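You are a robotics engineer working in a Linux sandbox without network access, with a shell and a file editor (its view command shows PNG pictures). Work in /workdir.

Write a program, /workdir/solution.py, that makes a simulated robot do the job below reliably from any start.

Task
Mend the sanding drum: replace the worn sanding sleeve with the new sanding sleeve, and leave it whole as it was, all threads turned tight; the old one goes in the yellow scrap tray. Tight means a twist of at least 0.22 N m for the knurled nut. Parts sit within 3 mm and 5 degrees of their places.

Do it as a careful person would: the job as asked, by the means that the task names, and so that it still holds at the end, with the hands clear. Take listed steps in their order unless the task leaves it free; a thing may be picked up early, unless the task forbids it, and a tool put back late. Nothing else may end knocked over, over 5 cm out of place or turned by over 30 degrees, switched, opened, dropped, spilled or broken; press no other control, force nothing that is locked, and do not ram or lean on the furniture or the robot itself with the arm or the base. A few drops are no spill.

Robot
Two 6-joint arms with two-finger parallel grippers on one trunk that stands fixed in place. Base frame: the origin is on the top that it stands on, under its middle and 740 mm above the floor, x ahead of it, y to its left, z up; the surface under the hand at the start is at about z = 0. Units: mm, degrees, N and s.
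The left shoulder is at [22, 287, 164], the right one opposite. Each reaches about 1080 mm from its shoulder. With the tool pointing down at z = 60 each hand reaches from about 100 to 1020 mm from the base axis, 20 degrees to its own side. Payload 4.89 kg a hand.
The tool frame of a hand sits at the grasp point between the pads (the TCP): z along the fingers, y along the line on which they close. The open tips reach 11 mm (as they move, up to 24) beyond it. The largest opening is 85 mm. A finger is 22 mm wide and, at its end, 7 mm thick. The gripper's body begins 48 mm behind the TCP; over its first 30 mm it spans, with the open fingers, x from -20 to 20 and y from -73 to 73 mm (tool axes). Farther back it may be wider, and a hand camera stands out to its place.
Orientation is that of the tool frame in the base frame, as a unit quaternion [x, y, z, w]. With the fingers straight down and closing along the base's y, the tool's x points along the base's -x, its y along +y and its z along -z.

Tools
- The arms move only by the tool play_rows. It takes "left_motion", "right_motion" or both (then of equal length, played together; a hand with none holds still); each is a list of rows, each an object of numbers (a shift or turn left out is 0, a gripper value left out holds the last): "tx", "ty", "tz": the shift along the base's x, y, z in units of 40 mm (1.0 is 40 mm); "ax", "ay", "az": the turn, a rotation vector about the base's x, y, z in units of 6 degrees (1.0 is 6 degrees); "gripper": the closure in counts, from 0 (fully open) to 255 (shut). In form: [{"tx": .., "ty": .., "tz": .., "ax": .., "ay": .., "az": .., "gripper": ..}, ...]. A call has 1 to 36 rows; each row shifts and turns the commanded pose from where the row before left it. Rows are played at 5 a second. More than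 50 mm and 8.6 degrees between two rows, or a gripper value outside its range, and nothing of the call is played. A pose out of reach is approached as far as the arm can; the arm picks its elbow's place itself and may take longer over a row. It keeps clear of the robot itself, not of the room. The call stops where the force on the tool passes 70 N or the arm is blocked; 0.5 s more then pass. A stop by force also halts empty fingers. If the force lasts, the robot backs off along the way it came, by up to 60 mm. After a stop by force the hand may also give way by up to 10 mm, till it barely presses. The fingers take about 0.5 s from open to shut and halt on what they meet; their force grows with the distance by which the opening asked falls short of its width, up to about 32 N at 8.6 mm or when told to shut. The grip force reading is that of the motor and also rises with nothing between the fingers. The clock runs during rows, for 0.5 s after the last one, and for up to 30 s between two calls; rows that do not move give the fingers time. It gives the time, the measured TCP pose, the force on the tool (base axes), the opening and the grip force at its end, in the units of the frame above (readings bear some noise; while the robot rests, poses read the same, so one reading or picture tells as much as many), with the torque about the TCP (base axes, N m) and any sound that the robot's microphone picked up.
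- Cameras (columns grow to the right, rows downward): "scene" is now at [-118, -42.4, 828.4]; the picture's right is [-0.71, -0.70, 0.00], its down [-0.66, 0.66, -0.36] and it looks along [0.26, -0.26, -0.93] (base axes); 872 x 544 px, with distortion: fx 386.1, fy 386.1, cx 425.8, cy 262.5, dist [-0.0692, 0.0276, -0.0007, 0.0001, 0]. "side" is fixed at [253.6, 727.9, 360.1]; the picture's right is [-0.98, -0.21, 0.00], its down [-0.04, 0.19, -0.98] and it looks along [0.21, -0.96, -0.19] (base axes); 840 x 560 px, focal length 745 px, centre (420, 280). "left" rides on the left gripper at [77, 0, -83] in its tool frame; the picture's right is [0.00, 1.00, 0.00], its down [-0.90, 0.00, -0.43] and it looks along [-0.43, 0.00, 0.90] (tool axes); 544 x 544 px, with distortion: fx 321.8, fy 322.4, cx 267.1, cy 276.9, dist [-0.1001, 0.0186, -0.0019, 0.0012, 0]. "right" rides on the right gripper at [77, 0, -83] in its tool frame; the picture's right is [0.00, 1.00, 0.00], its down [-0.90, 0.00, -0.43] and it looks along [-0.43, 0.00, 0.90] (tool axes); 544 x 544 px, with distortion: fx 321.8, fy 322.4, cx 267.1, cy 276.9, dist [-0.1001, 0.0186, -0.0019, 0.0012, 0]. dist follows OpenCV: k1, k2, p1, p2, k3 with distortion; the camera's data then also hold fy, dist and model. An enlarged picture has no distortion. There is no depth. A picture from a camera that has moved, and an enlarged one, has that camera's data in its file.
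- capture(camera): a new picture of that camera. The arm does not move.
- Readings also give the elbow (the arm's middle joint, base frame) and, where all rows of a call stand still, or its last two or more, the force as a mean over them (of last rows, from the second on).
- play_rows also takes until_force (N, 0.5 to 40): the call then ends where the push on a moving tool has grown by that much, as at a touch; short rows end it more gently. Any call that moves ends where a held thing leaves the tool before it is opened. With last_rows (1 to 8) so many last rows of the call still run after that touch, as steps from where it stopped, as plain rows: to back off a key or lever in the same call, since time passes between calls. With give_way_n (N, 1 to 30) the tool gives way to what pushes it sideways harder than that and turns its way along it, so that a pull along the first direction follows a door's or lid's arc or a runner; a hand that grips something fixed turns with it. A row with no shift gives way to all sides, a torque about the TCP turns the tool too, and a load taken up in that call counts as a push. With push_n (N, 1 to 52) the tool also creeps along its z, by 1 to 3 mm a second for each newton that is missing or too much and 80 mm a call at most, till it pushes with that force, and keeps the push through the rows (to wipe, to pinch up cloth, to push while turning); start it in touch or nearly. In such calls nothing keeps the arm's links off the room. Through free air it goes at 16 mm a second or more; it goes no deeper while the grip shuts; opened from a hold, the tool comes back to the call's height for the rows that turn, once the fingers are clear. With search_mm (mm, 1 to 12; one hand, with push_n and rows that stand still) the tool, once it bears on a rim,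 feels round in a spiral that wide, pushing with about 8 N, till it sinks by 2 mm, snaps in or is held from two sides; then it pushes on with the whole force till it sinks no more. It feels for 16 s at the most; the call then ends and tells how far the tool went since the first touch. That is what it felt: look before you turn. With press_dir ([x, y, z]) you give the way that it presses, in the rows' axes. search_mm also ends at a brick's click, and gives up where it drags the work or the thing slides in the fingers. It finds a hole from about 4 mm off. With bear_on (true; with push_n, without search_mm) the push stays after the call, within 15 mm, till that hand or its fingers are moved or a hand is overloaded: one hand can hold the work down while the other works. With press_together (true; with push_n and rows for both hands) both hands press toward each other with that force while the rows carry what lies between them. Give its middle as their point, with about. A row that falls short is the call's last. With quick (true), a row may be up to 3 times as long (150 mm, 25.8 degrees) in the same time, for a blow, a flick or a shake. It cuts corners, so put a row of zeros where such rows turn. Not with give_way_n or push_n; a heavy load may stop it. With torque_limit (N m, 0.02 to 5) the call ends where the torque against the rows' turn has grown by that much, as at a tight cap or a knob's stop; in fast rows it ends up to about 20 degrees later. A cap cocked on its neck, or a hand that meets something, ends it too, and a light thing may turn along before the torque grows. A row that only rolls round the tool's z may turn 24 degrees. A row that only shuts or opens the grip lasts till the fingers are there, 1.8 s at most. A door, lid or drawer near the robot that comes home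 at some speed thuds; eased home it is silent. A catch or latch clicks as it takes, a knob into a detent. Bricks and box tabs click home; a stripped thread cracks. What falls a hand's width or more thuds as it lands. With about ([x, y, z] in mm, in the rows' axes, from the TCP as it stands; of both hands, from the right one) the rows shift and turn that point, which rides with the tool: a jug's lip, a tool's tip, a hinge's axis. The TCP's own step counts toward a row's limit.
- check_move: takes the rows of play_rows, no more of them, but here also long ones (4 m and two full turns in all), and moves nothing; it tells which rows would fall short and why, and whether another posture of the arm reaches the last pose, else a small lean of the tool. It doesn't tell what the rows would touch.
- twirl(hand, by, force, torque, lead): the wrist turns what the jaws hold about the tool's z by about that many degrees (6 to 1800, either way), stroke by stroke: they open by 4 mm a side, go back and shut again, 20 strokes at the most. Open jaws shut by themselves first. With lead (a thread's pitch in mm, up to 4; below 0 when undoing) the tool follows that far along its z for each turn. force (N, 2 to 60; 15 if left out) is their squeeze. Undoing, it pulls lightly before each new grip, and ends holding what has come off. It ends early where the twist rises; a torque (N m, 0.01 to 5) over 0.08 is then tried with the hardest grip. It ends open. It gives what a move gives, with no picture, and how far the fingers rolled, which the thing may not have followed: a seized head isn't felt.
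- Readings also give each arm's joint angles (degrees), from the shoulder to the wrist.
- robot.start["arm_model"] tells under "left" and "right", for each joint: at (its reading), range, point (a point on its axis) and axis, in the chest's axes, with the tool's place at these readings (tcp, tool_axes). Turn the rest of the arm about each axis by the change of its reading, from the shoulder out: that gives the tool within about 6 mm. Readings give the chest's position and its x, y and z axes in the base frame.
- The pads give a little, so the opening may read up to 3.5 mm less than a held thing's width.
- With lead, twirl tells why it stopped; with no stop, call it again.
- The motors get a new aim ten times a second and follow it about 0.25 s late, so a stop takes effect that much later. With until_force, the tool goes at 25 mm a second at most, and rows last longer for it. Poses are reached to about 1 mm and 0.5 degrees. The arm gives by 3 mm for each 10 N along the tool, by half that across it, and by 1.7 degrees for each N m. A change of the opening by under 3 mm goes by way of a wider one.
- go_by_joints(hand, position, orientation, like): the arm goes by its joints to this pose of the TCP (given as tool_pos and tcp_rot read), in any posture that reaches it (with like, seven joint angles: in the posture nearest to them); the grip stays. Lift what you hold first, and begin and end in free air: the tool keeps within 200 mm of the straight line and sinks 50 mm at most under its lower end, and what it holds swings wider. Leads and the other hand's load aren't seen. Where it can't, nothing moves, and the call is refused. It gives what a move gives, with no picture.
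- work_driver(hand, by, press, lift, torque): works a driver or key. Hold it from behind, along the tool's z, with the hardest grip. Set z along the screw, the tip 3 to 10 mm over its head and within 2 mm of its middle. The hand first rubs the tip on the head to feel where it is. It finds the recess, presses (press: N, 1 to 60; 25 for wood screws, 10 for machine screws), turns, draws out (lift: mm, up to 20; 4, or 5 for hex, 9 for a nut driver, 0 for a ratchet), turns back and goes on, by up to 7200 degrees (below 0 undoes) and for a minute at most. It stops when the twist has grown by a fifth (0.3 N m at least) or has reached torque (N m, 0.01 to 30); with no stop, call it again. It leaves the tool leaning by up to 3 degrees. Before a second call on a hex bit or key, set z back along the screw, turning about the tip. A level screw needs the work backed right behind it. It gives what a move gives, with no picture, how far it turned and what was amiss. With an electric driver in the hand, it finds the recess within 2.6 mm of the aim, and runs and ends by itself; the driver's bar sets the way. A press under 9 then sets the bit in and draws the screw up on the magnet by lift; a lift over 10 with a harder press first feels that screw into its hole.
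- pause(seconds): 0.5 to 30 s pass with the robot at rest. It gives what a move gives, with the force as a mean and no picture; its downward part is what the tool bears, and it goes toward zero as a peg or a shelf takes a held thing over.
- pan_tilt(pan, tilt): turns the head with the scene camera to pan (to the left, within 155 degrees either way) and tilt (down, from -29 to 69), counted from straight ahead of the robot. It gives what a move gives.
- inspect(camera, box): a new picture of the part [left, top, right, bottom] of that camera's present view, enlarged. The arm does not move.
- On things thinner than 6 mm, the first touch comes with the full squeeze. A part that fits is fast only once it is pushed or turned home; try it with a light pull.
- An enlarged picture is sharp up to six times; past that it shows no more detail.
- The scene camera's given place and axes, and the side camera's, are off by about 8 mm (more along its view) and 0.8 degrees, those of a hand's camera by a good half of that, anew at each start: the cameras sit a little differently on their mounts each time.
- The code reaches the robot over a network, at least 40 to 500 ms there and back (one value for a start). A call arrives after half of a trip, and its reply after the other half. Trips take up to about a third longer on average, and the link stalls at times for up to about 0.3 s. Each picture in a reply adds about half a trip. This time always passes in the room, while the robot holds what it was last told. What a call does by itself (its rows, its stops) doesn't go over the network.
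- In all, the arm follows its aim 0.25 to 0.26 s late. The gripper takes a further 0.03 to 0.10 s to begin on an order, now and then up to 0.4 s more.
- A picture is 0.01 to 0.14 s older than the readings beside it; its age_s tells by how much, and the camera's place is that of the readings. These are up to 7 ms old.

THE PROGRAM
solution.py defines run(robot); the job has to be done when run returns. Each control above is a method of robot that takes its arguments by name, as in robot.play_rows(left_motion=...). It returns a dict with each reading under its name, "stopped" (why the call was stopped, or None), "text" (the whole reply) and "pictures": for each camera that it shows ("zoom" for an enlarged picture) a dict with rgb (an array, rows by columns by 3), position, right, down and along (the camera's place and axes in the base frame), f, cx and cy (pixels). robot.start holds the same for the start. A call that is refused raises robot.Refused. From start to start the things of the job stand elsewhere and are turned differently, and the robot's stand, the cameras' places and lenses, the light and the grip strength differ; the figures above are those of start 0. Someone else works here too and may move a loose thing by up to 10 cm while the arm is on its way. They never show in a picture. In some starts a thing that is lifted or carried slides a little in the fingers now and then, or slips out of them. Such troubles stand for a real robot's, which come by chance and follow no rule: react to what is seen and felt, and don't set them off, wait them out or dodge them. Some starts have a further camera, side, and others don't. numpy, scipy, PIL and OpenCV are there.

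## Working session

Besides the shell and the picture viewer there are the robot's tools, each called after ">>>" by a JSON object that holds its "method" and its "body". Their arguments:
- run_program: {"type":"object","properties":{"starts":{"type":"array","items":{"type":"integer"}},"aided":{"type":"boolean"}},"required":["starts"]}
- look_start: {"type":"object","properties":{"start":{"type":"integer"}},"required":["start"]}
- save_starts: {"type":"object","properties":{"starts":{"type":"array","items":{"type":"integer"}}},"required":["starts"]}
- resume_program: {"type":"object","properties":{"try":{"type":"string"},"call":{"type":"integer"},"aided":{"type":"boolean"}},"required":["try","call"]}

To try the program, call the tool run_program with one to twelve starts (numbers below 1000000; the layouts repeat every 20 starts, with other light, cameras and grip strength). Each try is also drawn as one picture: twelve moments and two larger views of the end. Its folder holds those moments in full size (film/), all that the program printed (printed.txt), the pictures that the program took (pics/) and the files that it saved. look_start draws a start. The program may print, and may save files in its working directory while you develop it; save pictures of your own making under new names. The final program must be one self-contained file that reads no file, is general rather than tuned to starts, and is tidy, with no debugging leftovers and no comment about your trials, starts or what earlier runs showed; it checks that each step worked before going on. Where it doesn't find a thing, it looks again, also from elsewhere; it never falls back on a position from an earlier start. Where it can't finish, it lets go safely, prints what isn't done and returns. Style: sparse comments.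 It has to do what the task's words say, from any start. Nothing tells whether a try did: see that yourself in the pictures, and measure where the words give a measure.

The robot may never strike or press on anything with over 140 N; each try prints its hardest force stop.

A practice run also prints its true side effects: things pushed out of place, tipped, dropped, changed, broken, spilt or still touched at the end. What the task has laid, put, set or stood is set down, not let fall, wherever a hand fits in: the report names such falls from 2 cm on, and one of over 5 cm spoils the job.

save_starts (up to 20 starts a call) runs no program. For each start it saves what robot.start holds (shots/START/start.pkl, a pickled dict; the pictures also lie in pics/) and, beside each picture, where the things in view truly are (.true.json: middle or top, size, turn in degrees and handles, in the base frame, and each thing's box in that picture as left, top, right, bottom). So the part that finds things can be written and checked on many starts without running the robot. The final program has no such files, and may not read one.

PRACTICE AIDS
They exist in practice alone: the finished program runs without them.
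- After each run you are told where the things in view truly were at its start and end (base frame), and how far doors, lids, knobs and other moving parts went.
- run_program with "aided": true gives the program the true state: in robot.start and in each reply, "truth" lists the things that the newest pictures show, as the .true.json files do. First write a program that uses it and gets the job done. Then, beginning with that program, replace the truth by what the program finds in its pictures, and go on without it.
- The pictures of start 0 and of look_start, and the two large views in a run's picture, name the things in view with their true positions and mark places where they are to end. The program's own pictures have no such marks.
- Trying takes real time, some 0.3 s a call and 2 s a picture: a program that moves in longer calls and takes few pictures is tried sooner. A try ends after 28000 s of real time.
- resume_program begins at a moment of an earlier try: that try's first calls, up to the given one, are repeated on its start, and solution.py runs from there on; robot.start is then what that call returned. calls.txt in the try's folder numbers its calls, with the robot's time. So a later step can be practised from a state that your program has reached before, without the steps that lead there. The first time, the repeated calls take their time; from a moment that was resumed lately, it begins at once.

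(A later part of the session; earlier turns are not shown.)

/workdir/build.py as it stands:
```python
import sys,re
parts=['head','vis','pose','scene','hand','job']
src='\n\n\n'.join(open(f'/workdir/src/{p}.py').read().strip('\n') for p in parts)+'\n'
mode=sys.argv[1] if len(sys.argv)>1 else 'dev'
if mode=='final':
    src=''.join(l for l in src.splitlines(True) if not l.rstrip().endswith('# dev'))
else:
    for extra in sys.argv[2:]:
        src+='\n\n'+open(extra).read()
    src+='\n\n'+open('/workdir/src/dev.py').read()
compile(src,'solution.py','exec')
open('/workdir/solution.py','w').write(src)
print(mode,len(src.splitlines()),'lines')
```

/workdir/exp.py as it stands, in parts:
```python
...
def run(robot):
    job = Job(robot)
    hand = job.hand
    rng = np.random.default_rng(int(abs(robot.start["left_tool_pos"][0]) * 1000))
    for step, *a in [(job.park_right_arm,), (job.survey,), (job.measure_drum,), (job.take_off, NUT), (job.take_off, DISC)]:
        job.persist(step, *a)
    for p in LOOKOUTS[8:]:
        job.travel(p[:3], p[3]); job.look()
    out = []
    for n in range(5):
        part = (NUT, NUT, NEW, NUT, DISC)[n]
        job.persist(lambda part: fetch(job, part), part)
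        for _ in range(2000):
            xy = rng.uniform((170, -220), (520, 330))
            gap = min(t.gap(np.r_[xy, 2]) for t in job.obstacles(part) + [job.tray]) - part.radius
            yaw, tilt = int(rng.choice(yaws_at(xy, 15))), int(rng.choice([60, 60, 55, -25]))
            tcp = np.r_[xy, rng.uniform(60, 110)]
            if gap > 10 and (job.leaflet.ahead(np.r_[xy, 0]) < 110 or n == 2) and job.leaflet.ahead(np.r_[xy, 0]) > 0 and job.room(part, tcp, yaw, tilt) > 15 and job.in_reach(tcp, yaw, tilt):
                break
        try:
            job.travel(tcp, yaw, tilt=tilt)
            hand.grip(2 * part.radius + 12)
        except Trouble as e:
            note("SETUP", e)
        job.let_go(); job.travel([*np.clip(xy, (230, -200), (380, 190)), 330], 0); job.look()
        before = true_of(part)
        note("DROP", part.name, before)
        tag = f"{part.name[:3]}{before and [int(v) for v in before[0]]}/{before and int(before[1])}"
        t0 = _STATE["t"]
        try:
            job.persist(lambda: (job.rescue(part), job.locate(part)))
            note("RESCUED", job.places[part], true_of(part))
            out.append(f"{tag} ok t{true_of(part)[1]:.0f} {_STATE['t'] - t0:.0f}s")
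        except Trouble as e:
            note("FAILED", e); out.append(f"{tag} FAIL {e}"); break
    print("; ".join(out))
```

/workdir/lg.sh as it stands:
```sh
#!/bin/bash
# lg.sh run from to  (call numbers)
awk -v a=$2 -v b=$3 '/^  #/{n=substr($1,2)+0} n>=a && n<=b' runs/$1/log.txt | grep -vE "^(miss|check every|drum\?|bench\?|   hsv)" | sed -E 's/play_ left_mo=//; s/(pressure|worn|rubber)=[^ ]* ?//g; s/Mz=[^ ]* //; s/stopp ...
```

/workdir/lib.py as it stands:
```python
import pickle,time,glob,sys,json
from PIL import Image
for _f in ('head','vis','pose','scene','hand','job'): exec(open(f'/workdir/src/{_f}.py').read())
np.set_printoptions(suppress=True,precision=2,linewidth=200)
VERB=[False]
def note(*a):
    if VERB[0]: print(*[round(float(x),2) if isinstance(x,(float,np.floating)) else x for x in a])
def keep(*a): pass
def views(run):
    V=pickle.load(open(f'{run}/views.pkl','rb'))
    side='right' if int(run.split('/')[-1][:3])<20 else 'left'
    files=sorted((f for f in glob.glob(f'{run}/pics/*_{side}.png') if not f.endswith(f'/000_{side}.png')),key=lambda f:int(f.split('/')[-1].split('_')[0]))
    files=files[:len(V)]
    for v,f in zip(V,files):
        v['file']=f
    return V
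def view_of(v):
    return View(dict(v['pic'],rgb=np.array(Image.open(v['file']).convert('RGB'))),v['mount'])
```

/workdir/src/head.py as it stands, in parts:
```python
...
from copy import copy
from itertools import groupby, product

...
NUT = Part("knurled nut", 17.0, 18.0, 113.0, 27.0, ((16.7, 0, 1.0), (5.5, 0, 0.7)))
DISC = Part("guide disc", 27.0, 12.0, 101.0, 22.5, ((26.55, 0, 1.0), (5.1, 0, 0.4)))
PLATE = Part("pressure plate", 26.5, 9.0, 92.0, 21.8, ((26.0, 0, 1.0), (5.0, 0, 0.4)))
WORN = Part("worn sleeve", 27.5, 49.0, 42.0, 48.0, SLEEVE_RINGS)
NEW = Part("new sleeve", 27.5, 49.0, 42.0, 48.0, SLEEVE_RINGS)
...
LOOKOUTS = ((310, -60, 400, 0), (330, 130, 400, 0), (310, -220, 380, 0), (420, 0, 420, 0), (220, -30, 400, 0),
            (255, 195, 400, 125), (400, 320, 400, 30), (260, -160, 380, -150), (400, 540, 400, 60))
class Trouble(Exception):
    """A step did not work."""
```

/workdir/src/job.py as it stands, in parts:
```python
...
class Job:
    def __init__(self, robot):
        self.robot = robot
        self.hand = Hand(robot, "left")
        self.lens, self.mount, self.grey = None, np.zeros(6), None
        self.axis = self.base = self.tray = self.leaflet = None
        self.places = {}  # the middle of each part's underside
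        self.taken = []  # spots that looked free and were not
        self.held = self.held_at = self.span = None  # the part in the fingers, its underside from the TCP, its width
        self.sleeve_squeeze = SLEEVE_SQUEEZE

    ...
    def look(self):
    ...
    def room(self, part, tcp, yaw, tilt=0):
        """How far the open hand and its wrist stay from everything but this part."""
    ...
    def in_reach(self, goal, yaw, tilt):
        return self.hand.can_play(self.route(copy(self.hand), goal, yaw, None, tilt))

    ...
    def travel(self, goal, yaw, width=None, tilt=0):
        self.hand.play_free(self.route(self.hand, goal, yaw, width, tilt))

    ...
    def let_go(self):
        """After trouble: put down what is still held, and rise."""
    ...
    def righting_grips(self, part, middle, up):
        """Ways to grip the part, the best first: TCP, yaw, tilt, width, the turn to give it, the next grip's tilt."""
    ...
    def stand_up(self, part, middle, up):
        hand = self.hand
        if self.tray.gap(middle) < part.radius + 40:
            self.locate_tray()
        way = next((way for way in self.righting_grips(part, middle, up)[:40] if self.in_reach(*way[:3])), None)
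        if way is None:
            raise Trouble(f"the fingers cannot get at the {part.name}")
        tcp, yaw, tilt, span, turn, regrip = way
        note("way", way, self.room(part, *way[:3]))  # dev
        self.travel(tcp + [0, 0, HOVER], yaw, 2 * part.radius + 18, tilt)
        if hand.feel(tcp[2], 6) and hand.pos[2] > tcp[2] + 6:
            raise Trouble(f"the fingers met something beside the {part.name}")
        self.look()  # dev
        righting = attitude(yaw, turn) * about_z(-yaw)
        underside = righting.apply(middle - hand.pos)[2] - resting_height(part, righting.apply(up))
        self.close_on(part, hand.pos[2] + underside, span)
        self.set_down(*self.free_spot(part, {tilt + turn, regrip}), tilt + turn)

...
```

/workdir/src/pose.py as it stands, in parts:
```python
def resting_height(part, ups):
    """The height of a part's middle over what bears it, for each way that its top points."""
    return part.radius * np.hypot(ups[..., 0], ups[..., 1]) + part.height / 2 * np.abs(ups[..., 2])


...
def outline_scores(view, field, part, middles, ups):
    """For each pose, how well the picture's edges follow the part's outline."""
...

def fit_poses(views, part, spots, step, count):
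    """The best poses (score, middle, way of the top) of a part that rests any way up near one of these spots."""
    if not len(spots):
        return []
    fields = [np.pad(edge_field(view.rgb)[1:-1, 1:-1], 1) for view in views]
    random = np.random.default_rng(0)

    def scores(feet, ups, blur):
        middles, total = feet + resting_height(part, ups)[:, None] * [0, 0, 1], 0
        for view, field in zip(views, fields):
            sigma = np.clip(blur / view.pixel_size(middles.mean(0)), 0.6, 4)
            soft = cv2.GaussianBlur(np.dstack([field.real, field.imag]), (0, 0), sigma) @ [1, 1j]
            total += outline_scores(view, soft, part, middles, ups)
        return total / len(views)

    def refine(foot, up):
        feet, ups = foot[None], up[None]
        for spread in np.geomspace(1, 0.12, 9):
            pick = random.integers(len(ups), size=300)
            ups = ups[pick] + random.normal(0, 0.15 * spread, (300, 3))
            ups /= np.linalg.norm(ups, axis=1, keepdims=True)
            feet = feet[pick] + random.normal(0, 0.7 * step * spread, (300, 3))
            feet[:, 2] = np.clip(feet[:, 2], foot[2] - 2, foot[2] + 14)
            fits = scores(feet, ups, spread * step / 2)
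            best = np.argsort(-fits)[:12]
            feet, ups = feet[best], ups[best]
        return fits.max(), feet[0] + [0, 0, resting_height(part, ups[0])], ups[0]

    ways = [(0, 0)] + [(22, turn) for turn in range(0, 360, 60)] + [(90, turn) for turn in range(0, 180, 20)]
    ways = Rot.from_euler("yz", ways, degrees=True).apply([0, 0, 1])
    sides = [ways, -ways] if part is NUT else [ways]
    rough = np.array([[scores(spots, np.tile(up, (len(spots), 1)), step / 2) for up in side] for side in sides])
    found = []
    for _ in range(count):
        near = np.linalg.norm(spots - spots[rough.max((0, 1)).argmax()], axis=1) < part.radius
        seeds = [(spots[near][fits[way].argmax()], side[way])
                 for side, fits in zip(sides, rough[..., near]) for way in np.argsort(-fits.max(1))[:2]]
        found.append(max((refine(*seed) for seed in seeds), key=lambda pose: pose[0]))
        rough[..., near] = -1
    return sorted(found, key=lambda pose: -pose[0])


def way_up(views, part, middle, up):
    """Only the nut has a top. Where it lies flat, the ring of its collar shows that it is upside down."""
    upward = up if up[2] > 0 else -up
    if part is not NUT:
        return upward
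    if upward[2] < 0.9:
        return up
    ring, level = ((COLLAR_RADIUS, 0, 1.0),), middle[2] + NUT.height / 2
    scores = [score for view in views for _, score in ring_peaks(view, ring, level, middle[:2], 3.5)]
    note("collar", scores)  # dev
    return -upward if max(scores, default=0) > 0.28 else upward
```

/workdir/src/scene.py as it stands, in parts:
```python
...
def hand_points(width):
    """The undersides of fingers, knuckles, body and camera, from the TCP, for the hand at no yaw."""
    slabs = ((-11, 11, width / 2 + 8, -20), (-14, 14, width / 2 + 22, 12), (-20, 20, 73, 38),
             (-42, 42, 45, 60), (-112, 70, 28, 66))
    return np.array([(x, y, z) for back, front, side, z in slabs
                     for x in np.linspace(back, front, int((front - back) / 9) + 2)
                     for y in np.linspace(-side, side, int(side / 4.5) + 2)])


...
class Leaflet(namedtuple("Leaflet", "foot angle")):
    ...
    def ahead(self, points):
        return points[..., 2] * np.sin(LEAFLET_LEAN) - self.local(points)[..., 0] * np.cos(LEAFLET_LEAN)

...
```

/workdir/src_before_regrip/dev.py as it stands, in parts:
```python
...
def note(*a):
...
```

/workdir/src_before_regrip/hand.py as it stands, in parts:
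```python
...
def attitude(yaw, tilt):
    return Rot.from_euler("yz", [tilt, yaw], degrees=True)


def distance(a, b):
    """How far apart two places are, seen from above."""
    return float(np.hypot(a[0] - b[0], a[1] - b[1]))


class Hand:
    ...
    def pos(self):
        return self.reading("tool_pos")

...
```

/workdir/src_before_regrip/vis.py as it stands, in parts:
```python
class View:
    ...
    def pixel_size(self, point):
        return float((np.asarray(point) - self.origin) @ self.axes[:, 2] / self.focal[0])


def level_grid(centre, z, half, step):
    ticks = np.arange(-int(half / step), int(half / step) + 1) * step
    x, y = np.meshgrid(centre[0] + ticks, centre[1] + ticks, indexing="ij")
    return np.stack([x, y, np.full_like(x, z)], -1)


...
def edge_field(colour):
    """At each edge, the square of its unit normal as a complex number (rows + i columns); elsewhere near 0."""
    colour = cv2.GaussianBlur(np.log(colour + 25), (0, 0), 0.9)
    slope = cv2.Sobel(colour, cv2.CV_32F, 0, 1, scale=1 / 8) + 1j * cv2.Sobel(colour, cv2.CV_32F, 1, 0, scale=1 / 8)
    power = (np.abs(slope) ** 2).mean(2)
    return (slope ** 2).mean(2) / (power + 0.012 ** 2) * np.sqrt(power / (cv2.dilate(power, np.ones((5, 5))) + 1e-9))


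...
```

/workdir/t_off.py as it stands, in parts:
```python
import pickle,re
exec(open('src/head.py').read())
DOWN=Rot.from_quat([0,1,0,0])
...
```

View /workdir/v/a.png

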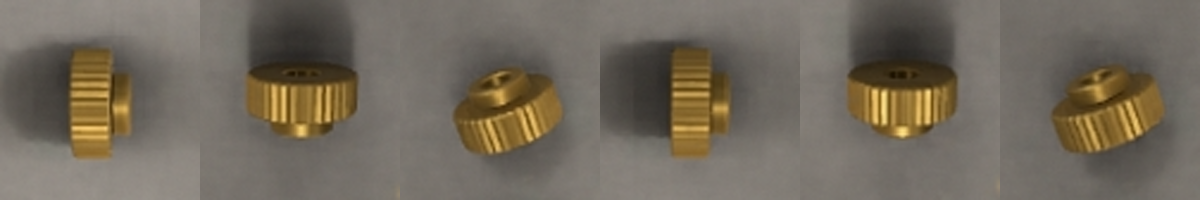

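```bash
cd /workdir; cat > t_fitset.py <<'E'
# collects triples of close views with the truth, to test fit_poses
from lib import *
import re
TN = {NUT.name: "knurled nut", DISC.name: "guide disc", PLATE.name: "pressure plate", WORN.name: "worn sanding sleeve", NEW.name: "new sanding sleeve"}
PARTS={p.name:p for p in (NUT,DISC,PLATE,WORN,NEW)}
def cases():
    out=[]
    for run in sorted(glob.glob('runs/02[2-8]_*')+glob.glob('runs/03[0-9]_*')):
        try: V=views(run)
        except Exception: continue
        n=None; seen=set()
        for l in open(run+'/log.txt'):
            if l.startswith('PIC'): n=int(l.split()[1])
            m=re.match(r'pose (\w+ \w+) (\S+) ',l)
            if m and m[1] in PARTS and n and n<len(V) and 'file' in V[n]:
                G=V[n-2:n+1]; part=PARTS[m[1]]
                T=[t for g in G for t in g['truth'] or [] if t['name']==TN[part.name]]
                if not T or T[0]['centre'][2]>45 or distance(T[0]['centre'],G[1]['tcp'])>22 or G[1]['tcp'][2]>185: continue
                key=tuple(T[0]['centre'])
                if key in seen: continue
                seen.add(key); out.append((run,n,part,G,T[0]))
    return out
def one(c):
    run,n,part,G,t=c
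    W=[view_of(g) for g in G]
    spots=level_grid(G[1]['tcp'],0,24,3).reshape(-1,3)
    t0=time.process_time()
    score,mid,up=fit_poses(W,part,spots,3,1)[0]
    up=way_up(W,part,mid,up)
    tilt=np.degrees(np.arccos(up[2])); tt=t['tilt'] if part is NUT else min(t['tilt'],180-t['tilt'])
    return run[5:],n,part.name,t['centre'],t['tilt'],round(float(score),2),round(distance(mid,t['centre']),1),round(float(tilt-tt)),round(time.process_time()-t0,1)
if __name__=='__main__':
    from multiprocessing import Pool
    cv2.setNumThreads(1)
    C=cases()
    with Pool(8) as p: R=p.map(one,C)
    bad=[r for r in R if r[5]<=0.42 or r[6]>3 or abs(r[7])>15]
    print(len(R),'cases; lying',sum(60<r[4]<120 for r in R),'bad',len(bad),'cpu',np.mean([r[8] for r in R]).round(1),'low scores',sorted(r[5] for r in R)[:14])
    for r in bad: print(r)
E
nproc; time OMP_NUM_THREADS=1 OPENBLAS_NUM_THREADS=1 python3 t_fitset.py
```

```text
2
211 cases; lying 68 bad 30 cpu 2.3 low scores [0.3, 0.31, 0.32, 0.33, 0.34, 0.35, 0.35, 0.35, 0.36, 0.36, 0.36, 0.36, 0.37, 0.37]
('022_start62', 23, 'knurled nut', [196.0, 42.0, 17.0], 90, 0.38, 1.0, -2, 1.9)
('023_start64', 24, 'knurled nut', [420.0, -128.0, 17.0], 90, 0.37, 5.4, 0, 1.9)
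('023_start64', 29, 'knurled nut', [427.0, -188.0, 17.0], 90, 0.41, 3.5, -11, 1.9)
('023_start64', 34, 'knurled nut', [361.0, -140.0, 17.0], 90, 0.4, 0.9, -4, 2.2)
('023_start69', 22, 'knurled nut', [296.0, -10.0, 17.0], 90, 0.37, 0.7, -3, 2.2)
('023_start70', 24, 'knurled nut', [192.0, -35.0, 17.0], 90, 0.36, 2.5, -12, 2.1)
('026_start17', 89, 'worn sleeve', [421.0, -130.0, 27.0], 90, 0.31, 14.8, -10, 2.0)
('030_start1', 64, 'knurled nut', [246.0, -245.0, 17.0], 90, 0.36, 6.9, -76, 2.1)
('030_start14', 24, 'knurled nut', [313.0, -30.0, 17.0], 90, 0.37, 5.3, -4, 2.3)
('030_start14', 29, 'knurled nut', [300.0, -89.0, 16.0], 90, 0.39, 0.7, -3, 2.6)
('030_start14', 39, 'knurled nut', [345.0, 36.0, 17.0], 90, 0.3, 1.7, -77, 2.1)
('030_start14', 74, 'knurled nut', [306.0, 175.0, 17.0], 90, 0.34, 7.4, -70, 2.1)
('030_start14', 79, 'knurled nut', [341.0, 230.0, 16.0], 90, 0.42, 1.3, -1, 2.2)
('030_start14', 89, 'knurled nut', [349.0, 190.0, 16.0], 90, 0.41, 0.8, -2, 2.3)
('031_start14', 32, 'knurled nut', [366.0, -112.0, 18.0], 107, 0.32, 10.2, 16, 2.3)
('031_start14', 55, 'knurled nut', [323.0, 274.0, 17.0], 90, 0.39, 0.3, -1, 2.4)
('031_start17', 37, 'knurled nut', [426.0, 284.0, 17.0], 90, 0.35, 6.7, -81, 2.4)
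('031_start17', 92, 'knurled nut', [295.0, 208.0, 17.0], 90, 0.37, 0.1, -11, 2.5)
('031_start19', 37, 'knurled nut', [206.0, -55.0, 17.0], 90, 0.35, 0.9, -1, 2.3)
('031_start3', 45, 'knurled nut', [431.0, 285.0, 17.0], 90, 0.39, 4.7, -88, 2.5)
('031_start3', 122, 'knurled nut', [193.0, -232.0, 16.0], 90, 0.35, 6.0, -78, 2.5)
('031_start8', 27, 'knurled nut', [268.0, 204.0, 17.0], 90, 0.38, 0.3, -2, 2.3)
('031_start8', 51, 'knurled nut', [217.0, 164.0, 17.0], 90, 0.38, 0.8, -1, 2.5)
('032_start14', 54, 'knurled nut', [339.0, 287.0, 17.0], 90, 0.37, 5.8, -89, 2.5)
('032_start14', 238, 'knurled nut', [306.0, -26.0, 17.0], 90, 0.36, 5.0, -5, 2.5)
('032_start3', 59, 'knurled nut', [431.0, 285.0, 17.0], 90, 0.39, 4.0, -83, 2.7)
('032_start6', 35, 'knurled nut', [204.0, 164.0, 17.0], 90, 0.36, 1.3, -8, 2.4)
('032_start6', 53, 'knurled nut', [196.0, -15.0, 17.0], 90, 0.38, 1.0, -1, 2.4)
('032_start6', 94, 'knurled nut', [254.0, -85.0, 17.0], 90, 0.33, 4.9, -85, 2.3)
('032_start8', 35, 'knurled nut', [214.0, 167.0, 17.0], 90, 0.4, 0.1, -1, 2.4)
real	4m14.042s
user	6m56.405s
sys	1m20.630s
```

```bash
cd /workdir; cat > t_fit2.py <<'E'
from t_fitset import *
cv2.setNumThreads(1)
C=[c for c in cases() if c[2] is NUT and 60<c[4]['tilt']<120]
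def probe(c):
    run,n,part,G,t=c
    views_=[view_of(g) for g in G]
    spots=level_grid(G[1]['tcp'],0,24,3).reshape(-1,3)
    fields = [np.pad(edge_field(view.rgb)[1:-1, 1:-1], 1) for view in views_]
    def scores(feet, ups, blur):
        middles, total = feet + resting_height(part, ups)[:, None] * [0, 0, 1], 0
        for view, field in zip(views_, fields):
            sigma = np.clip(blur / view.pixel_size(middles.mean(0)), 0.6, 4)
            soft = cv2.GaussianBlur(np.dstack([field.real, field.imag]), (0, 0), sigma) @ [1, 1j]
            total += outline_scores(view, soft, part, middles, ups)
        return total / len(views_)
    print(run[5:],n,t['centre'],t['yaw'])
    fine=level_grid(t['centre'],0,1.5,0.5).reshape(-1,3)
    az=np.arange(0,360,4); U=Rot.from_euler('yz',[(90,a) for a in az],degrees=True).apply([0,0,1])
    s=[scores(fine,np.tile(u,(len(fine),1)),0.2).max() for u in U[::1]]
    print('  true-ish best',az[np.argmax(s)],round(max(s),2))
    for blur in (1.5,0.8):
        ways = [(0, 0)] + [(22, turn) for turn in range(0, 360, 60)] + [(90, turn) for turn in range(0, 180, 20)]
        W = Rot.from_euler("yz", ways, degrees=True).apply([0, 0, 1])
        for side in (W,-W):
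            r=np.array([scores(spots,np.tile(u,(len(spots),1)),blur) for u in side])
            print('  ',blur,r.max(1), [round(distance(spots[i],t['centre'])) for i in r.argmax(1)[7:]])
for c in C:
    if (c[0][5:],c[1]) in (('032_start14',54),('030_start14',24),('032_start6',53),('031_start3',122)): probe(c)
E
OMP_NUM_THREADS=1 python3 t_fit2.py
```

```text
030_start14 24 [313.0, -30.0, 17.0] -60.0
  true-ish best 32 0.47
   1.5 [0.2  0.18 0.17 0.17 0.17 0.16 0.16 0.1  0.2  0.18 0.06 0.04 0.07 0.08 0.05 0.05] [7, 2, 1, 5, 8, 23, 23, 11, 23]
   1.5 [0.16 0.16 0.16 0.15 0.13 0.13 0.15 0.12 0.19 0.2  0.07 0.04 0.05 0.06 0.06 0.06] [2, 6, 7, 9, 14, 13, 11, 10, 22]
   0.8 [0.23 0.2  0.19 0.19 0.18 0.18 0.18 0.12 0.22 0.21 0.07 0.05 0.08 0.09 0.05 0.06] [7, 2, 3, 5, 8, 23, 23, 12, 23]
   0.8 [0.17 0.16 0.16 0.16 0.15 0.15 0.16 0.14 0.21 0.23 0.08 0.05 0.06 0.07 0.06 0.07] [1, 6, 7, 9, 12, 14, 11, 10, 22]
031_start3 122 [193.0, -232.0, 16.0] -15.0
  true-ish best 256 0.56
   1.5 [0.29 0.24 0.24 0.26 0.23 0.23 0.23 0.07 0.08 0.11 0.2  0.25 0.15 0.1  0.07 0.11] [21, 17, 13, 5, 5, 19, 20, 18, 32]
   1.5 [0.21 0.21 0.22 0.22 0.19 0.19 0.2  0.08 0.07 0.09 0.16 0.22 0.14 0.09 0.06 0.09] [26, 9, 26, 2, 2, 16, 22, 14, 11]
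   0.8 [0.31 0.26 0.27 0.27 0.25 0.25 0.25 0.07 0.09 0.12 0.22 0.3  0.15 0.1  0.08 0.11] [21, 17, 13, 5, 5, 19, 20, 14, 32]
   0.8 [0.22 0.22 0.24 0.23 0.2  0.21 0.21 0.09 0.07 0.11 0.16 0.26 0.14 0.09 0.06 0.1 ] [26, 9, 26, 2, 2, 16, 22, 23, 11]
032_start14 54 [339.0, 287.0, 17.0] 180.0
  true-ish best 268 0.49
   1.5 [0.28 0.25 0.26 0.26 0.24 0.23 0.23 0.09 0.12 0.13 0.1  0.15 0.15 0.07 0.11 0.1 ] [11, 15, 13, 11, 8, 8, 6, 6, 15]
   1.5 [0.2  0.2  0.2  0.2  0.2  0.18 0.19 0.06 0.12 0.13 0.08 0.17 0.16 0.09 0.12 0.11] [15, 11, 13, 11, 3, 2, 6, 10, 11]
   0.8 [0.3  0.27 0.29 0.28 0.26 0.25 0.27 0.12 0.12 0.13 0.11 0.19 0.18 0.09 0.12 0.12] [11, 15, 13, 11, 8, 8, 6, 8, 6]
   0.8 [0.21 0.2  0.22 0.21 0.21 0.19 0.21 0.08 0.12 0.14 0.09 0.2  0.19 0.1  0.13 0.12] [15, 11, 13, 9, 3, 2, 6, 10, 12]
032_start6 53 [196.0, -15.0, 17.0] -165.0
  true-ish best 104 0.49
   1.5 [0.23 0.19 0.19 0.21 0.22 0.2  0.2  0.08 0.06 0.05 0.06 0.1  0.25 0.13 0.07 0.13] [14, 16, 10, 5, 6, 1, 2, 24, 8]
   1.5 [0.17 0.15 0.15 0.16 0.18 0.15 0.15 0.09 0.08 0.05 0.05 0.07 0.21 0.13 0.07 0.11] [8, 16, 12, 10, 5, 7, 7, 26, 8]
   0.8 [0.24 0.19 0.19 0.22 0.24 0.22 0.21 0.09 0.07 0.06 0.07 0.11 0.35 0.14 0.08 0.14] [14, 11, 10, 5, 3, 1, 2, 24, 8]
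   0.8 [0.17 0.16 0.16 0.18 0.19 0.16 0.15 0.1  0.08 0.05 0.05 0.09 0.28 0.14 0.08 0.13] [8, 16, 12, 10, 5, 7, 8, 26, 8]
```

```bash
cd /workdir; python3 - <<'E'
def sub(f,a,b):
    s=open(f).read(); assert s.count(a)==1,(f,a,s.count(a)); open(f,'w').write(s.replace(a,b))
P='src/pose.py'
s=open(P).read()
a=s.index('def fit_poses'); b=s.index('def way_up')
new='''def fit_poses(views, part, spots, step, count):
    """The best poses (score, middle, way of the top) of a part that rests any way up near one of these spots."""
    if not len(spots):
        return []
    fields = [np.pad(edge_field(view.rgb)[1:-1, 1:-1], 1) for view in views]
    random = np.random.default_rng(0)

    @cache
    def softened(index, sigma):
        return cv2.GaussianBlur(np.dstack([fields[index].real, fields[index].imag]), (0, 0), sigma) @ [1, 1j]

    def scores(feet, ups, blur):
        ups = np.broadcast_to(ups, feet.shape)
        middles, total = feet + resting_height(part, ups)[:, None] * [0, 0, 1], 0
        for index, view in enumerate(views):
            sigma = round(np.clip(blur / view.pixel_size(middles.mean(0)), 0.6, 4), 1)
            total += outline_scores(view, softened(index, sigma), part, middles, ups)
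        return total / len(views)

    def refine(foot, up):
        feet, ups = foot[None], up[None]
        for spread in np.geomspace(1, 0.12, 9):
            pick = random.integers(len(ups), size=300)
            ups = ups[pick] + random.normal(0, (0.15 if abs(up[2]) > 0.5 else 0.1) * spread, (300, 3))
            ups /= np.linalg.norm(ups, axis=1, keepdims=True)
            feet = feet[pick] + random.normal(0, 0.7 * step * spread, (300, 3))
            feet[:, 2] = np.clip(feet[:, 2], foot[2] - 2, foot[2] + 14)
            fits = scores(feet, ups, spread * step / 4)
            best = np.argsort(-fits)[:12]
            feet, ups = feet[best], ups[best]
        return fits.max(), feet[0] + [0, 0, resting_height(part, ups[0])], ups[0]

    standing = [(0, 0)] + [(22, turn) for turn in range(0, 360, 60)]
    lying = [(90, turn) for turn in range(0, 180, 12)]
    groups = [Rot.from_euler("yz", ways, degrees=True).apply([0, 0, side])
              for ways in (standing, lying) for side in ((1, -1) if part is NUT else (1,))]
    rough = [np.array([scores(spots, up, step / 4) for up in ups]) for ups in groups]
    promise, found = np.vstack(rough).max(0), []
    for _ in range(count):
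        near = np.linalg.norm(spots - spots[promise.argmax()], axis=1) < part.radius
        seeds = [(spots[near][fits[way, near].argmax()], ups[way])
                 for ups, fits in zip(groups, rough) for way in np.argsort(-fits[:, near].max(1))[:2]]
        found.append(max((refine(*seed) for seed in seeds), key=lambda pose: pose[0]))
        promise[near] = -1
    return sorted(found, key=lambda pose: -pose[0])


'''
open(P,'w').write(s[:a]+new+s[b:])
sub('src/head.py','from itertools','from functools import cache\nfrom itertools')
sub('src/scene.py','''(-42, 42, 45, 60), (-112, 70, 28, 66))''','''(-42, 42, 45, 60), (-112, 70, 28, 66), (-50, 50, 45, 100), (-50, 50, 45, 130))''')
sub('src/scene.py','"""The undersides of fingers, knuckles, body and camera, from','"""Slices through fingers, knuckles, body and camera, from')
E
sed -i 's/Pool(8)/Pool(2)/' t_fitset.py; time OMP_NUM_THREADS=1 OPENBLAS_NUM_THREADS=1 python3 t_fitset.py
```

```text
211 cases; lying 68 bad 27 cpu 2.0 low scores [0.33, 0.35, 0.36, 0.36, 0.36, 0.37, 0.37, 0.37, 0.37, 0.37, 0.38, 0.38, 0.38, 0.39]
('022_start62', 23, 'knurled nut', [196.0, 42.0, 17.0], 90, 0.38, 0.9, -3, 1.8)
('023_start64', 24, 'knurled nut', [420.0, -128.0, 17.0], 90, 0.37, 5.4, 0, 1.9)
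('023_start64', 29, 'knurled nut', [427.0, -188.0, 17.0], 90, 0.41, 3.4, -13, 1.8)
('023_start64', 34, 'knurled nut', [361.0, -140.0, 17.0], 90, 0.4, 0.8, -4, 1.6)
('023_start69', 22, 'knurled nut', [296.0, -10.0, 17.0], 90, 0.37, 0.5, -3, 2.7)
('023_start70', 24, 'knurled nut', [192.0, -35.0, 17.0], 90, 0.36, 2.4, -12, 2.1)
('030_start14', 24, 'knurled nut', [313.0, -30.0, 17.0], 90, 0.37, 5.4, -5, 1.8)
('030_start14', 29, 'knurled nut', [300.0, -89.0, 16.0], 90, 0.4, 0.6, -3, 1.6)
('030_start14', 39, 'knurled nut', [345.0, 36.0, 17.0], 90, 0.39, 2.8, -11, 1.5)
('030_start14', 74, 'knurled nut', [306.0, 175.0, 17.0], 90, 0.41, 1.1, -2, 1.6)
('030_start14', 79, 'knurled nut', [341.0, 230.0, 16.0], 90, 0.42, 1.2, 0, 1.7)
('030_start14', 89, 'knurled nut', [349.0, 190.0, 16.0], 90, 0.41, 0.8, -2, 1.7)
('031_start14', 32, 'knurled nut', [366.0, -112.0, 18.0], 107, 0.33, 10.1, 15, 2.5)
('031_start14', 55, 'knurled nut', [323.0, 274.0, 17.0], 90, 0.4, 0.4, -1, 1.8)
('031_start17', 37, 'knurled nut', [426.0, 284.0, 17.0], 90, 0.41, 0.5, -1, 2.4)
('031_start17', 92, 'knurled nut', [295.0, 208.0, 17.0], 90, 0.37, 0.2, -10, 1.9)
('031_start19', 37, 'knurled nut', [206.0, -55.0, 17.0], 90, 0.35, 2.9, -10, 1.8)
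('031_start3', 45, 'knurled nut', [431.0, 285.0, 17.0], 90, 0.42, 0.5, -1, 2.4)
('031_start8', 27, 'knurled nut', [268.0, 204.0, 17.0], 90, 0.38, 0.4, -1, 1.7)
('031_start8', 51, 'knurled nut', [217.0, 164.0, 17.0], 90, 0.39, 0.8, -1, 1.6)
('032_start14', 54, 'knurled nut', [339.0, 287.0, 17.0], 90, 0.42, 1.7, -6, 2.0)
('032_start14', 238, 'knurled nut', [306.0, -26.0, 17.0], 90, 0.37, 4.9, -5, 2.3)
('032_start3', 59, 'knurled nut', [431.0, 285.0, 17.0], 90, 0.41, 0.6, -1, 1.9)
('032_start6', 35, 'knurled nut', [204.0, 164.0, 17.0], 90, 0.36, 0.7, -7, 1.7)
('032_start6', 53, 'knurled nut', [196.0, -15.0, 17.0], 90, 0.38, 0.8, -1, 2.1)
('032_start6', 94, 'knurled nut', [254.0, -85.0, 17.0], 90, 0.36, 1.4, -8, 2.1)
('032_start8', 35, 'knurled nut', [214.0, 167.0, 17.0], 90, 0.4, 0.3, -1, 2.3)
real	3m44.546s
user	7m1.955s
sys	0m16.973s
```

```bash
cd /workdir; cat > t_fit3.py <<'E'
from t_fitset import *
C=[c for c in cases() if (c[0][5:],c[1]) in (('031_start8',27),('032_start14',54),('030_start14',24),('032_start6',53))]
for run,n,part,G,t in C:
    W=[view_of(g) for g in G]
    print(run,n,t['centre'],t['yaw'],[l.strip() for l in open(run+'/log.txt').read().split(f'PIC {n} ')[1].split('\n')[1:2]])
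    for c in (G[1]['tcp'],np.array(t['centre'])):
        spots=level_grid(c,0,24,3).reshape(-1,3)
        print('   ',spots.dtype,fit_poses(W,part,spots,3,1))
E
python3 t_fit3.py
```

```text
runs/030_start14 24 [313.0, -30.0, 17.0] -60.0 ['pose knurled nut 0.49 [313.68 -30.49 17.13] [0.86 0.51 0.01]']
    float64 [(np.float64(0.49064608555431843), array([313.35, -29.98,  16.92]), array([ 0.86,  0.51, -0.  ]))]
    float64 [(np.float64(0.4907340524985062), array([313.15, -29.89,  16.3 ]), array([ 0.87,  0.49, -0.01]))]
runs/031_start8 27 [268.0, 204.0, 17.0] 122.0 ['pose knurled nut 0.49 [267.88 204.54 18.60] [-0.84 -0.53 -0.02]']
    float64 [(np.float64(0.4944758672426967), array([267.88, 204.38,  17.91]), array([-0.85, -0.53, -0.01]))]
    float64 [(np.float64(0.4931194161615784), array([267.93, 204.38,  18.03]), array([-0.85, -0.53, -0.02]))]
runs/032_start14 54 [339.0, 287.0, 17.0] 180.0 ['pose knurled nut 0.36 [339.08 280.35 11.28] [0.04 0.16 0.99]']
    float64 [(np.float64(0.5177739237199838), array([339.55, 286.37,  17.41]), array([-0.  , -1.  ,  0.02]))]
    float64 [(np.float64(0.5164710466847722), array([339.41, 286.49,  17.55]), array([-0.01, -1.  ,  0.03]))]
runs/032_start6 53 [196.0, -15.0, 17.0] -165.0 ['pose knurled nut 0.50 [197.26 -14.63 17.50] [-0.25 0.97 -0.00]']
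    float64 [(np.float64(0.4953339038630098), array([196.95, -14.78,  17.1 ]), array([-0.25,  0.97, -0.01]))]
    float64 [(np.float64(0.4963959381455831), array([197.2 , -14.71,  17.75]), array([-0.25,  0.97, -0.01]))]
```

```bash
cd /workdir; sed -i 's/^    run,n,part,G,t=c$/    run,n,part,G,t=c; part=PARTS[part.name]/' t_fitset.py; sed -i "s/    for r in bad: print(r)/    for r in bad: print(r)\n    print('lying nut scores',np.percentile([r[5] for r in R if 60<r[4]<120 and 'nut' in r[2]],[0,5,25,50,100]))/" t_fitset.py; time OMP_NUM_THREADS=1 OPENBLAS_NUM_THREADS=1 python3 t_fitset.py
```

```text
211 cases; lying 68 bad 0 cpu 3.9 low scores [0.43, 0.46, 0.46, 0.48, 0.48, 0.49, 0.49, 0.49, 0.49, 0.5, 0.5, 0.5, 0.5, 0.5]
lying nut scores [0.46 0.47 0.5  0.51 0.58]
real	7m10.810s
user	13m30.228s
sys	0m16.291s
```

```bash
cd /workdir; python3 - <<'E'
def sub(f,a,b):
    s=open(f).read(); assert s.count(a)==1,(f,a,s.count(a)); open(f,'w').write(s.replace(a,b))
J='src/job.py'
sub(J,'''        self.taken = []  # spots that looked free and were not
''','''        self.taken = []  # spots that looked free and were not
        self.blocked = []  # attitudes in which the hand did not get down to a fallen part
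''')
sub(J,'''        way = next((way for way in self.righting_grips(part, middle, up)[:40] if self.in_reach(*way[:3])), None)
        if way is None:
            raise Trouble(f"the fingers cannot get at the {part.name}")
        tcp, yaw, tilt, span, turn, regrip = way
        note("way", way, self.room(part, *way[:3]))  # dev
''','''        ways = [way for way in self.righting_grips(part, middle, up)
                if all((attitude(*way[1:3]) * tried.inv()).magnitude() > 0.4 for tried in self.blocked)]
        way = next((way for way in ways[:60] if self.in_reach(*way[:3])), None)
        if way is None:
            self.blocked = []
            raise Trouble(f"the fingers cannot get at the {part.name}")
        tcp, yaw, tilt, span, turn, regrip = way
        note("way", way, self.room(part, *way[:3]))  # dev
''')
sub(J,'''hand.pos[2] > tcp[2] + 6:
            raise Trouble(f"the fingers met something beside the {part.name}")
''','''hand.pos[2] > tcp[2] + 6:
            self.blocked.append(attitude(yaw, tilt))
            raise Trouble(f"the fingers met something beside the {part.name}")
        self.blocked = []
''')
E
python3 - <<'E'
s=open('/workdir/exp.py').read()
s=s.replace('''    for p in LOOKOUTS[8:]:
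        job.travel(p[:3], p[3]); job.look()
''','').replace('(NUT, NUT, NEW, NUT, DISC)[n]','(NUT, DISC, NEW, NUT, DISC)[n]').replace('rng.uniform(60, 110)','rng.uniform(50, 80)')
s=s.replace('''out.append(f"{tag} FAIL {e}"); break''','''out.append(f"{tag} FAIL {e}"); job.let_go(); break''')
s=s.replace('''(job.leaflet.ahead(np.r_[xy, 0]) < 110 or n == 2)''','''gap < (45, 45, 45, 200, 200)[n]''')
open('/workdir/exp.py','w').write(s)
E
python3 build.py dev exp.py
```

```text
dev 1305 lines
```

>>> {"method": "run_program", "body": {"starts": [3,2,7,11,13,15], "aided": true}}

```text
start 3: the program ran to its end; ended at 602 s after 306 calls; force stops 0; side effects: none; picture: runs/033_start3/film.png
truly, at the start (base frame, mm): new sanding sleeve middle [418.0, -66.0, 25.0], turned 157.0 degrees; pressure plate middle [350.0, 32.0, 97.0], turned -90.0 degrees; guide disc middle [350.0, 32.0, 107.0], turned -90.0 degrees; knurled nut middle [350.0, 32.0, 122.0], turned -90.0 degrees; worn sanding sleeve middle [350.0, 32.0, 67.0], turned -90.0 degrees; drum scrap top [332.0, -208.0, 4.0], turned 122.0 degrees; leaflet middle [591.0, 79.0, 133.0], turned -92.0 degrees; yellow scrap tray middle [332.0, -208.0, 15.0], turned 122.0 degrees
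truly, at the end (base frame, mm): new sanding sleeve middle [255.0, 148.0, 25.0], turned 168.0 degrees; pressure plate middle [350.0, 32.0, 97.0], turned -90.0 degrees; guide disc middle [361.0, 187.0, 6.0], turned 24.0 degrees; knurled nut middle [448.0, 67.0, 9.0], turned 98.0 degrees; worn sanding sleeve middle [350.0, 32.0, 67.0], turned -90.0 degrees; drum scrap top [332.0, -208.0, 4.0], turned 122.0 degrees; leaflet middle [591.0, 79.0, 133.0], turned -92.0 degrees; yellow scrap tray middle [332.0, -208.0, 15.0], turned 122.0 degrees
knu[259, -76, 13]/38 ok t0 62s; gui[277, 28, 6]/0 ok t0 63s; new[242, 66, 27]/90 ok t0 64s; knu[448, 67, 9]/0 ok t0 23s; gui[337, 110, 10]/9 ok t0 62s
t 601.7 calls 306

start 2: the program ran to its end; ended at 674 s after 314 calls; force stops 0; side effects: none; picture: runs/033_start2/film.png
truly, at the start (base frame, mm): new sanding sleeve middle [390.0, -116.0, 25.0], turned -114.0 degrees; pressure plate middle [350.0, 32.0, 97.0], turned -90.0 degrees; guide disc middle [350.0, 32.0, 107.0], turned -90.0 degrees; knurled nut middle [350.0, 32.0, 122.0], turned -90.0 degrees; worn sanding sleeve middle [350.0, 32.0, 67.0], turned -90.0 degrees; drum scrap top [370.0, -268.0, 4.0], turned -90.0 degrees; leaflet middle [577.0, -2.0, 133.0], turned -88.0 degrees; yellow scrap tray middle [370.0, -268.0, 15.0], turned -90.0 degrees
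truly, at the end (base frame, mm): new sanding sleeve middle [207.0, -99.0, 25.0], turned -26.0 degrees; pressure plate middle [350.0, 32.0, 97.0], turned -90.0 degrees; guide disc middle [198.0, -4.0, 6.0], turned -135.0 degrees; knurled nut middle [177.0, 104.0, 9.0], turned -132.0 degrees; worn sanding sleeve middle [350.0, 32.0, 67.0], turned -90.0 degrees; drum scrap top [370.0, -268.0, 4.0], turned -90.0 degrees; yellow scrap tray middle [370.0, -268.0, 15.0], turned -90.0 degrees; leaflet middle [577.0, -2.0, 133.0], turned -88.0 degrees
knu[254, -214, 9]/180 ok t0 170s; gui[335, 130, 6]/0 ok t0 20s; new[207, -99, 25]/0 ok t0 24s; knu[222, 40, 9]/180 ok t0 115s; gui[198, -4, 6]/0 ok t0 19s
t 673.9 calls 314

start 7: the program ran to its end; ended at 1485 s after 474 calls; force stops 0; side effects: none; picture: runs/033_start7/film.png
truly, at the start (base frame, mm): new sanding sleeve middle [191.0, -25.0, 25.0], turned -59.0 degrees; pressure plate middle [300.0, 82.0, 97.0], turned -90.0 degrees; guide disc middle [300.0, 82.0, 107.0], turned -90.0 degrees; knurled nut middle [300.0, 82.0, 122.0], turned -90.0 degrees; worn sanding sleeve middle [300.0, 82.0, 67.0], turned -90.0 degrees; drum scrap top [332.0, -117.0, 4.0], turned 111.0 degrees; leaflet middle [551.0, 97.0, 133.0], turned -89.0 degrees; yellow scrap tray middle [332.0, -117.0, 15.0], turned 111.0 degrees
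truly, at the end (base frame, mm): new sanding sleeve middle [370.0, 297.0, 25.0], turned -170.0 degrees; pressure plate middle [300.0, 82.0, 97.0], turned -90.0 degrees; guide disc middle [197.0, -183.0, 6.0], turned 72.0 degrees; knurled nut middle [189.0, 160.0, 9.0], turned -28.0 degrees; worn sanding sleeve middle [300.0, 82.0, 67.0], turned -90.0 degrees; drum scrap top [332.0, -117.0, 4.0], turned 111.0 degrees; yellow scrap tray middle [332.0, -117.0, 15.0], turned 111.0 degrees; leaflet middle [552.0, 97.0, 133.0], turned -88.0 degrees
#395 t=1264.2 TROUBLE <lambda> the knurled nut is nowhere to be seen
knu[429, -47, 9]/0 ok t0 124s; gui[206, 243, 6]/0 ok t0 106s; new[265, 208, 27]/90 ok t0 71s; knu[82, 250, 17]/90 ok t0 814s; gui[197, -183, 6]/0 ok t0 24s
t 1484.4 calls 474

start 11: the program ran to its end; ended at 911 s after 427 calls; force stops 0; side effects: none; picture: runs/033_start11/film.png
truly, at the start (base frame, mm): new sanding sleeve middle [185.0, 50.0, 25.0], turned -125.0 degrees; pressure plate middle [300.0, 82.0, 97.0], turned -90.0 degrees; guide disc middle [300.0, 82.0, 107.0], turned -90.0 degrees; knurled nut middle [300.0, 82.0, 122.0], turned -90.0 degrees; worn sanding sleeve middle [300.0, 82.0, 67.0], turned -90.0 degrees; drum scrap top [320.0, -218.0, 4.0], turned -90.0 degrees; leaflet middle [541.0, 114.0, 133.0], turned -96.0 degrees; yellow scrap tray middle [320.0, -218.0, 15.0], turned -90.0 degrees
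truly, at the end (base frame, mm): new sanding sleeve middle [189.0, -21.0, 25.0], turned 21.0 degrees; pressure plate middle [300.0, 82.0, 97.0], turned -90.0 degrees; guide disc middle [326.0, 254.0, 6.0], turned 101.0 degrees; knurled nut middle [172.0, -122.0, 9.0], turned -14.0 degrees; worn sanding sleeve middle [300.0, 82.0, 67.0], turned -90.0 degrees; drum scrap top [327.0, -218.0, 4.0], turned -86.0 degrees; leaflet middle [541.0, 114.0, 133.0], turned -96.0 degrees
#236 t=467.4 TROUBLE <lambda> something is in the way of the knurled nut
#239 t=471.4 TROUBLE <lambda> the arm did not get there (it fell short)
#242 t=474.6 TROUBLE <lambda> the arm did not get there (it fell short)
knu[257, -259, 9]/180 ok t0 347s; gui[222, -183, 6]/0 ok t0 34s; new[216, -129, 27]/90 ok t0 86s; knu[172, -122, 9]/0 ok t0 30s; gui[326, 254, 6]/0 ok t0 26s
t 910.4 calls 427

start 13: the program ran to its end; ended at 928 s after 373 calls; force stops 0; side effects: none; picture: runs/033_start13/film.png
truly, at the start (base frame, mm): new sanding sleeve middle [303.0, -31.0, 25.0], turned -86.0 degrees; pressure plate middle [350.0, 82.0, 97.0], turned -90.0 degrees; guide disc middle [350.0, 82.0, 107.0], turned -90.0 degrees; knurled nut middle [350.0, 82.0, 122.0], turned -90.0 degrees; worn sanding sleeve middle [350.0, 82.0, 67.0], turned -90.0 degrees; drum scrap top [370.0, -218.0, 4.0], turned -90.0 degrees; leaflet middle [583.0, 63.0, 133.0], turned -89.0 degrees; yellow scrap tray middle [370.0, -218.0, 15.0], turned -90.0 degrees
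truly, at the end (base frame, mm): new sanding sleeve middle [350.0, 231.0, 25.0], turned 141.0 degrees; pressure plate middle [350.0, 82.0, 97.0], turned -90.0 degrees; guide disc middle [138.0, 67.0, 6.0], turned -137.0 degrees; knurled nut middle [220.0, -184.0, 9.0], turned 135.0 degrees; worn sanding sleeve middle [350.0, 82.0, 67.0], turned -90.0 degrees; yellow scrap tray middle [370.0, -218.0, 15.0], turned -90.0 degrees; leaflet middle [583.0, 63.0, 133.0], turned -89.0 degrees
#267 t=666.6 TROUBLE <lambda> the part slipped out of the fingers
knu[254, -42, 9]/0 ok t0 130s; gui[246, -14, 6]/0 ok t0 24s; new[275, 189, 27]/90 ok t0 74s; knu[290, -111, 9]/180 ok t0 263s; gui[138, 67, 6]/0 ok t0 65s
t 927.6 calls 373

start 15: the program ran to its end; ended at 695 s after 332 calls; force stops 0; side effects: none; picture: runs/033_start15/film.png
truly, at the start (base frame, mm): new sanding sleeve middle [232.0, -151.0, 25.0], turned -51.0 degrees; pressure plate middle [350.0, 82.0, 97.0], turned -90.0 degrees; guide disc middle [350.0, 82.0, 107.0], turned -90.0 degrees; knurled nut middle [350.0, 82.0, 122.0], turned -90.0 degrees; worn sanding sleeve middle [350.0, 82.0, 67.0], turned -90.0 degrees; drum scrap top [370.0, -218.0, 4.0], turned -90.0 degrees; leaflet middle [548.0, 146.0, 133.0], turned -93.0 degrees
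truly, at the end (base frame, mm): new sanding sleeve middle [283.0, -79.0, 25.0], turned -11.0 degrees; pressure plate middle [350.0, 82.0, 97.0], turned -90.0 degrees; guide disc middle [291.0, 190.0, 6.0], turned -117.0 degrees; knurled nut middle [234.0, -231.0, 9.0], turned -90.0 degrees; worn sanding sleeve middle [350.0, 82.0, 67.0], turned -90.0 degrees; drum scrap top [370.0, -218.0, 4.0], turned -90.0 degrees; leaflet middle [548.0, 146.0, 133.0], turned -93.0 degrees; yellow scrap tray middle [370.0, -218.0, 15.0], turned -90.0 degrees
knu[213, -110, 9]/0 ok t0 70s; gui[209, 12, 6]/0 ok t0 22s; new[299, -12, 27]/90 ok t0 72s; knu[158, -89, 9]/180 ok t0 180s; gui[291, 190, 6]/0 ok t0 21s
t 695.0 calls 332
```

```bash
cd /workdir; ./lg.sh 033_start11 226 250 200 | grep -vE "^PIC" | head -32; python3 - <<'E'
import glob,re,numpy as np
TN={'knurled':'knurled','guide':'guide','new':'new'}
fp=[]
for f in glob.glob('runs/033_*/log.txt'):
    truth={}
    for l in open(f):
        if l.startswith('PIC'): truth.update({m[0]:np.array(eval(m[1])) for m in re.findall(r'(\w+)=(\[[^\]]*\])',l)})
        m=re.match(r'pose (\w+) \w+ (\S+) \[(.*?)\]',l)
        if m and np.linalg.norm(truth[m[1]][:2]-np.array(m[3].split(),float)[:2])>5: fp.append((float(m[2]),m[1],m[3],truth[m[1]].tolist()))
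print(sorted(fp)[::-1][:6])
E
```

```text
  #234 31 t=465.7 p=199.3 -191.1 89.7 e=0.3 60.1 -179.7 F=-0.5 0.0 -1.2 w=32.8 ff=28.4  [left hand out of reach, approached as far as the arm can: row 29 (row 29: the arm would meet the other arm; sho
  #235 21 until_f=3 t=467.4 p=199.4 -190.9 82.6 e=0.3 60.1 -179.7 F=-0.5 0.0 -0.8 w=32.8 ff=28.3  [left hand out of reach, approached as far as the arm can: row 3 (row 3: the arm would meet the other 
TROUBLE <lambda> something is in the way of the knurled nut
  #237 2 t=469.5 p=199.4 -190.9 82.6 e=0.3 60.1 -179.7 F=-0.2 0.4 -0.4 w=32.8 ff=28.2  
  #239 34 t=471.4 p=199.4 -190.9 82.6 e=0.3 60.1 -179.7 F=0.3 0.0 -0.7 w=32.8 ff=28.2  [left hand out of reach, approached as far as the arm can: row 1 (row 1: the arm would meet the other arm; short 
TROUBLE <lambda> the arm did not get there (it fell short)
  #240 2 t=472.8 p=199.4 -190.9 82.6 e=0.3 60.1 -179.7 F=-0.4 0.4 -0.8 w=32.8 ff=28.0  
  #242 34 t=474.6 p=199.4 -190.9 82.6 e=0.3 60.1 -179.7 F=0.3 -0.2 -0.7 w=32.8 ff=28.7  [left hand out of reach, approached as far as the arm can: row 1 (row 1: the arm would meet the other arm; short
TROUBLE <lambda> the arm did not get there (it fell short)
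  #243 2 t=476.0 p=199.4 -190.9 82.6 e=0.3 60.1 -179.7 F=-0.7 -1.7 -0.9 w=32.8 ff=28.2  
  #245 34 t=484.4 p=243.0 -88.5 79.1 e=0.1 0.1 -14.9 F=0.3 0.6 -0.4 w=32.8 ff=28.6  
  #246 18 until_f=3 t=488.4 p=241.6 -89.0 28.0 e=-0.3 -0.2 -15.1 F=-0.5 -0.6 -0.7 w=32.8 ff=28.7 stop 15 the force on the tool changed by as much as was asked
  #247 5 until_f=3 t=489.8 p=241.4 -88.8 28.0 e=-0.3 -0.2 -15.1 F=0.9 -0.6 0.1 w=32.8 ff=28.6 stop 2 the force on the tool changed by as much as was asked
  #248 5 until_f=3 t=491.1 p=241.2 -88.5 28.0 e=-0.3 -0.2 -15.1 F=0.0 0.0 0.4 w=32.8 ff=28.8 stop 2 the force on the tool changed by as much as was asked
  #250 1 t=493.3 p=241.2 -88.6 27.9 e=-0.2 -0.1 -15.1 F=0.0 -0.8 0.7 w=50.0 ff=0.1  
[(0.34, 'knurled', '331.03 44.23 15.34', [82, 250, 17]), (0.33, 'knurled', '331.00 44.76 15.40', [82, 250, 17]), (0.29, 'knurled', '270.24 43.24 16.68', [82, 250, 17]), (0.28, 'knurled', '346.31 732.36 26.34', [82, 250, 17]), (0.28, 'knurled', '330.64 120.88 15.58', [82, 250, 17]), (0.27, 'knurled', '308.69 737.07 20.49', [82, 250, 17])]
```

```bash
cd /workdir; awk '/^  #/{n=substr($1,2)+0} n>=222 && n<=245' runs/033_start11/log.txt | grep -E "^(check|way|miss)|out of reach" | sed -E 's/play_ left_mo=//; s/F=.*ff=[^ ]*//' | cut -c1-520 | head -20
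```

```text
  #234 31 t=465.7 p=199.3 -191.1 89.7 e=0.3 60.1 -179.7   [left hand out of reach, approached as far as the arm can: row 29 (row 29: the arm would meet the other arm; short by 11.0 mm and 0.0 degrees)]
miss [-0.70 -1.10 10.15]
  #235 21 until_f=3 t=467.4 p=199.4 -190.9 82.6 e=0.3 60.1 -179.7   [left hand out of reach, approached as far as the arm can: row 3 (row 3: the arm would meet the other arm; short by 4.0 mm and 0.0 degrees)]
check every row is in reach
  #239 34 t=471.4 p=199.4 -190.9 82.6 e=0.3 60.1 -179.7   [left hand out of reach, approached as far as the arm can: row 1 (row 1: the arm would meet the other arm; short by 22.0 mm and 0.0 degrees)]
miss [-40.60 -100.90 3.05]
check every row is in reach
  #242 34 t=474.6 p=199.4 -190.9 82.6 e=0.3 60.1 -179.7   [left hand out of reach, approached as far as the arm can: row 1 (row 1: the arm would meet the other arm; short by 23.0 mm and 0.0 degrees)]
miss [-40.60 -100.90 3.05]
check every row is in reach
miss [3.00 1.50 -0.45]
```

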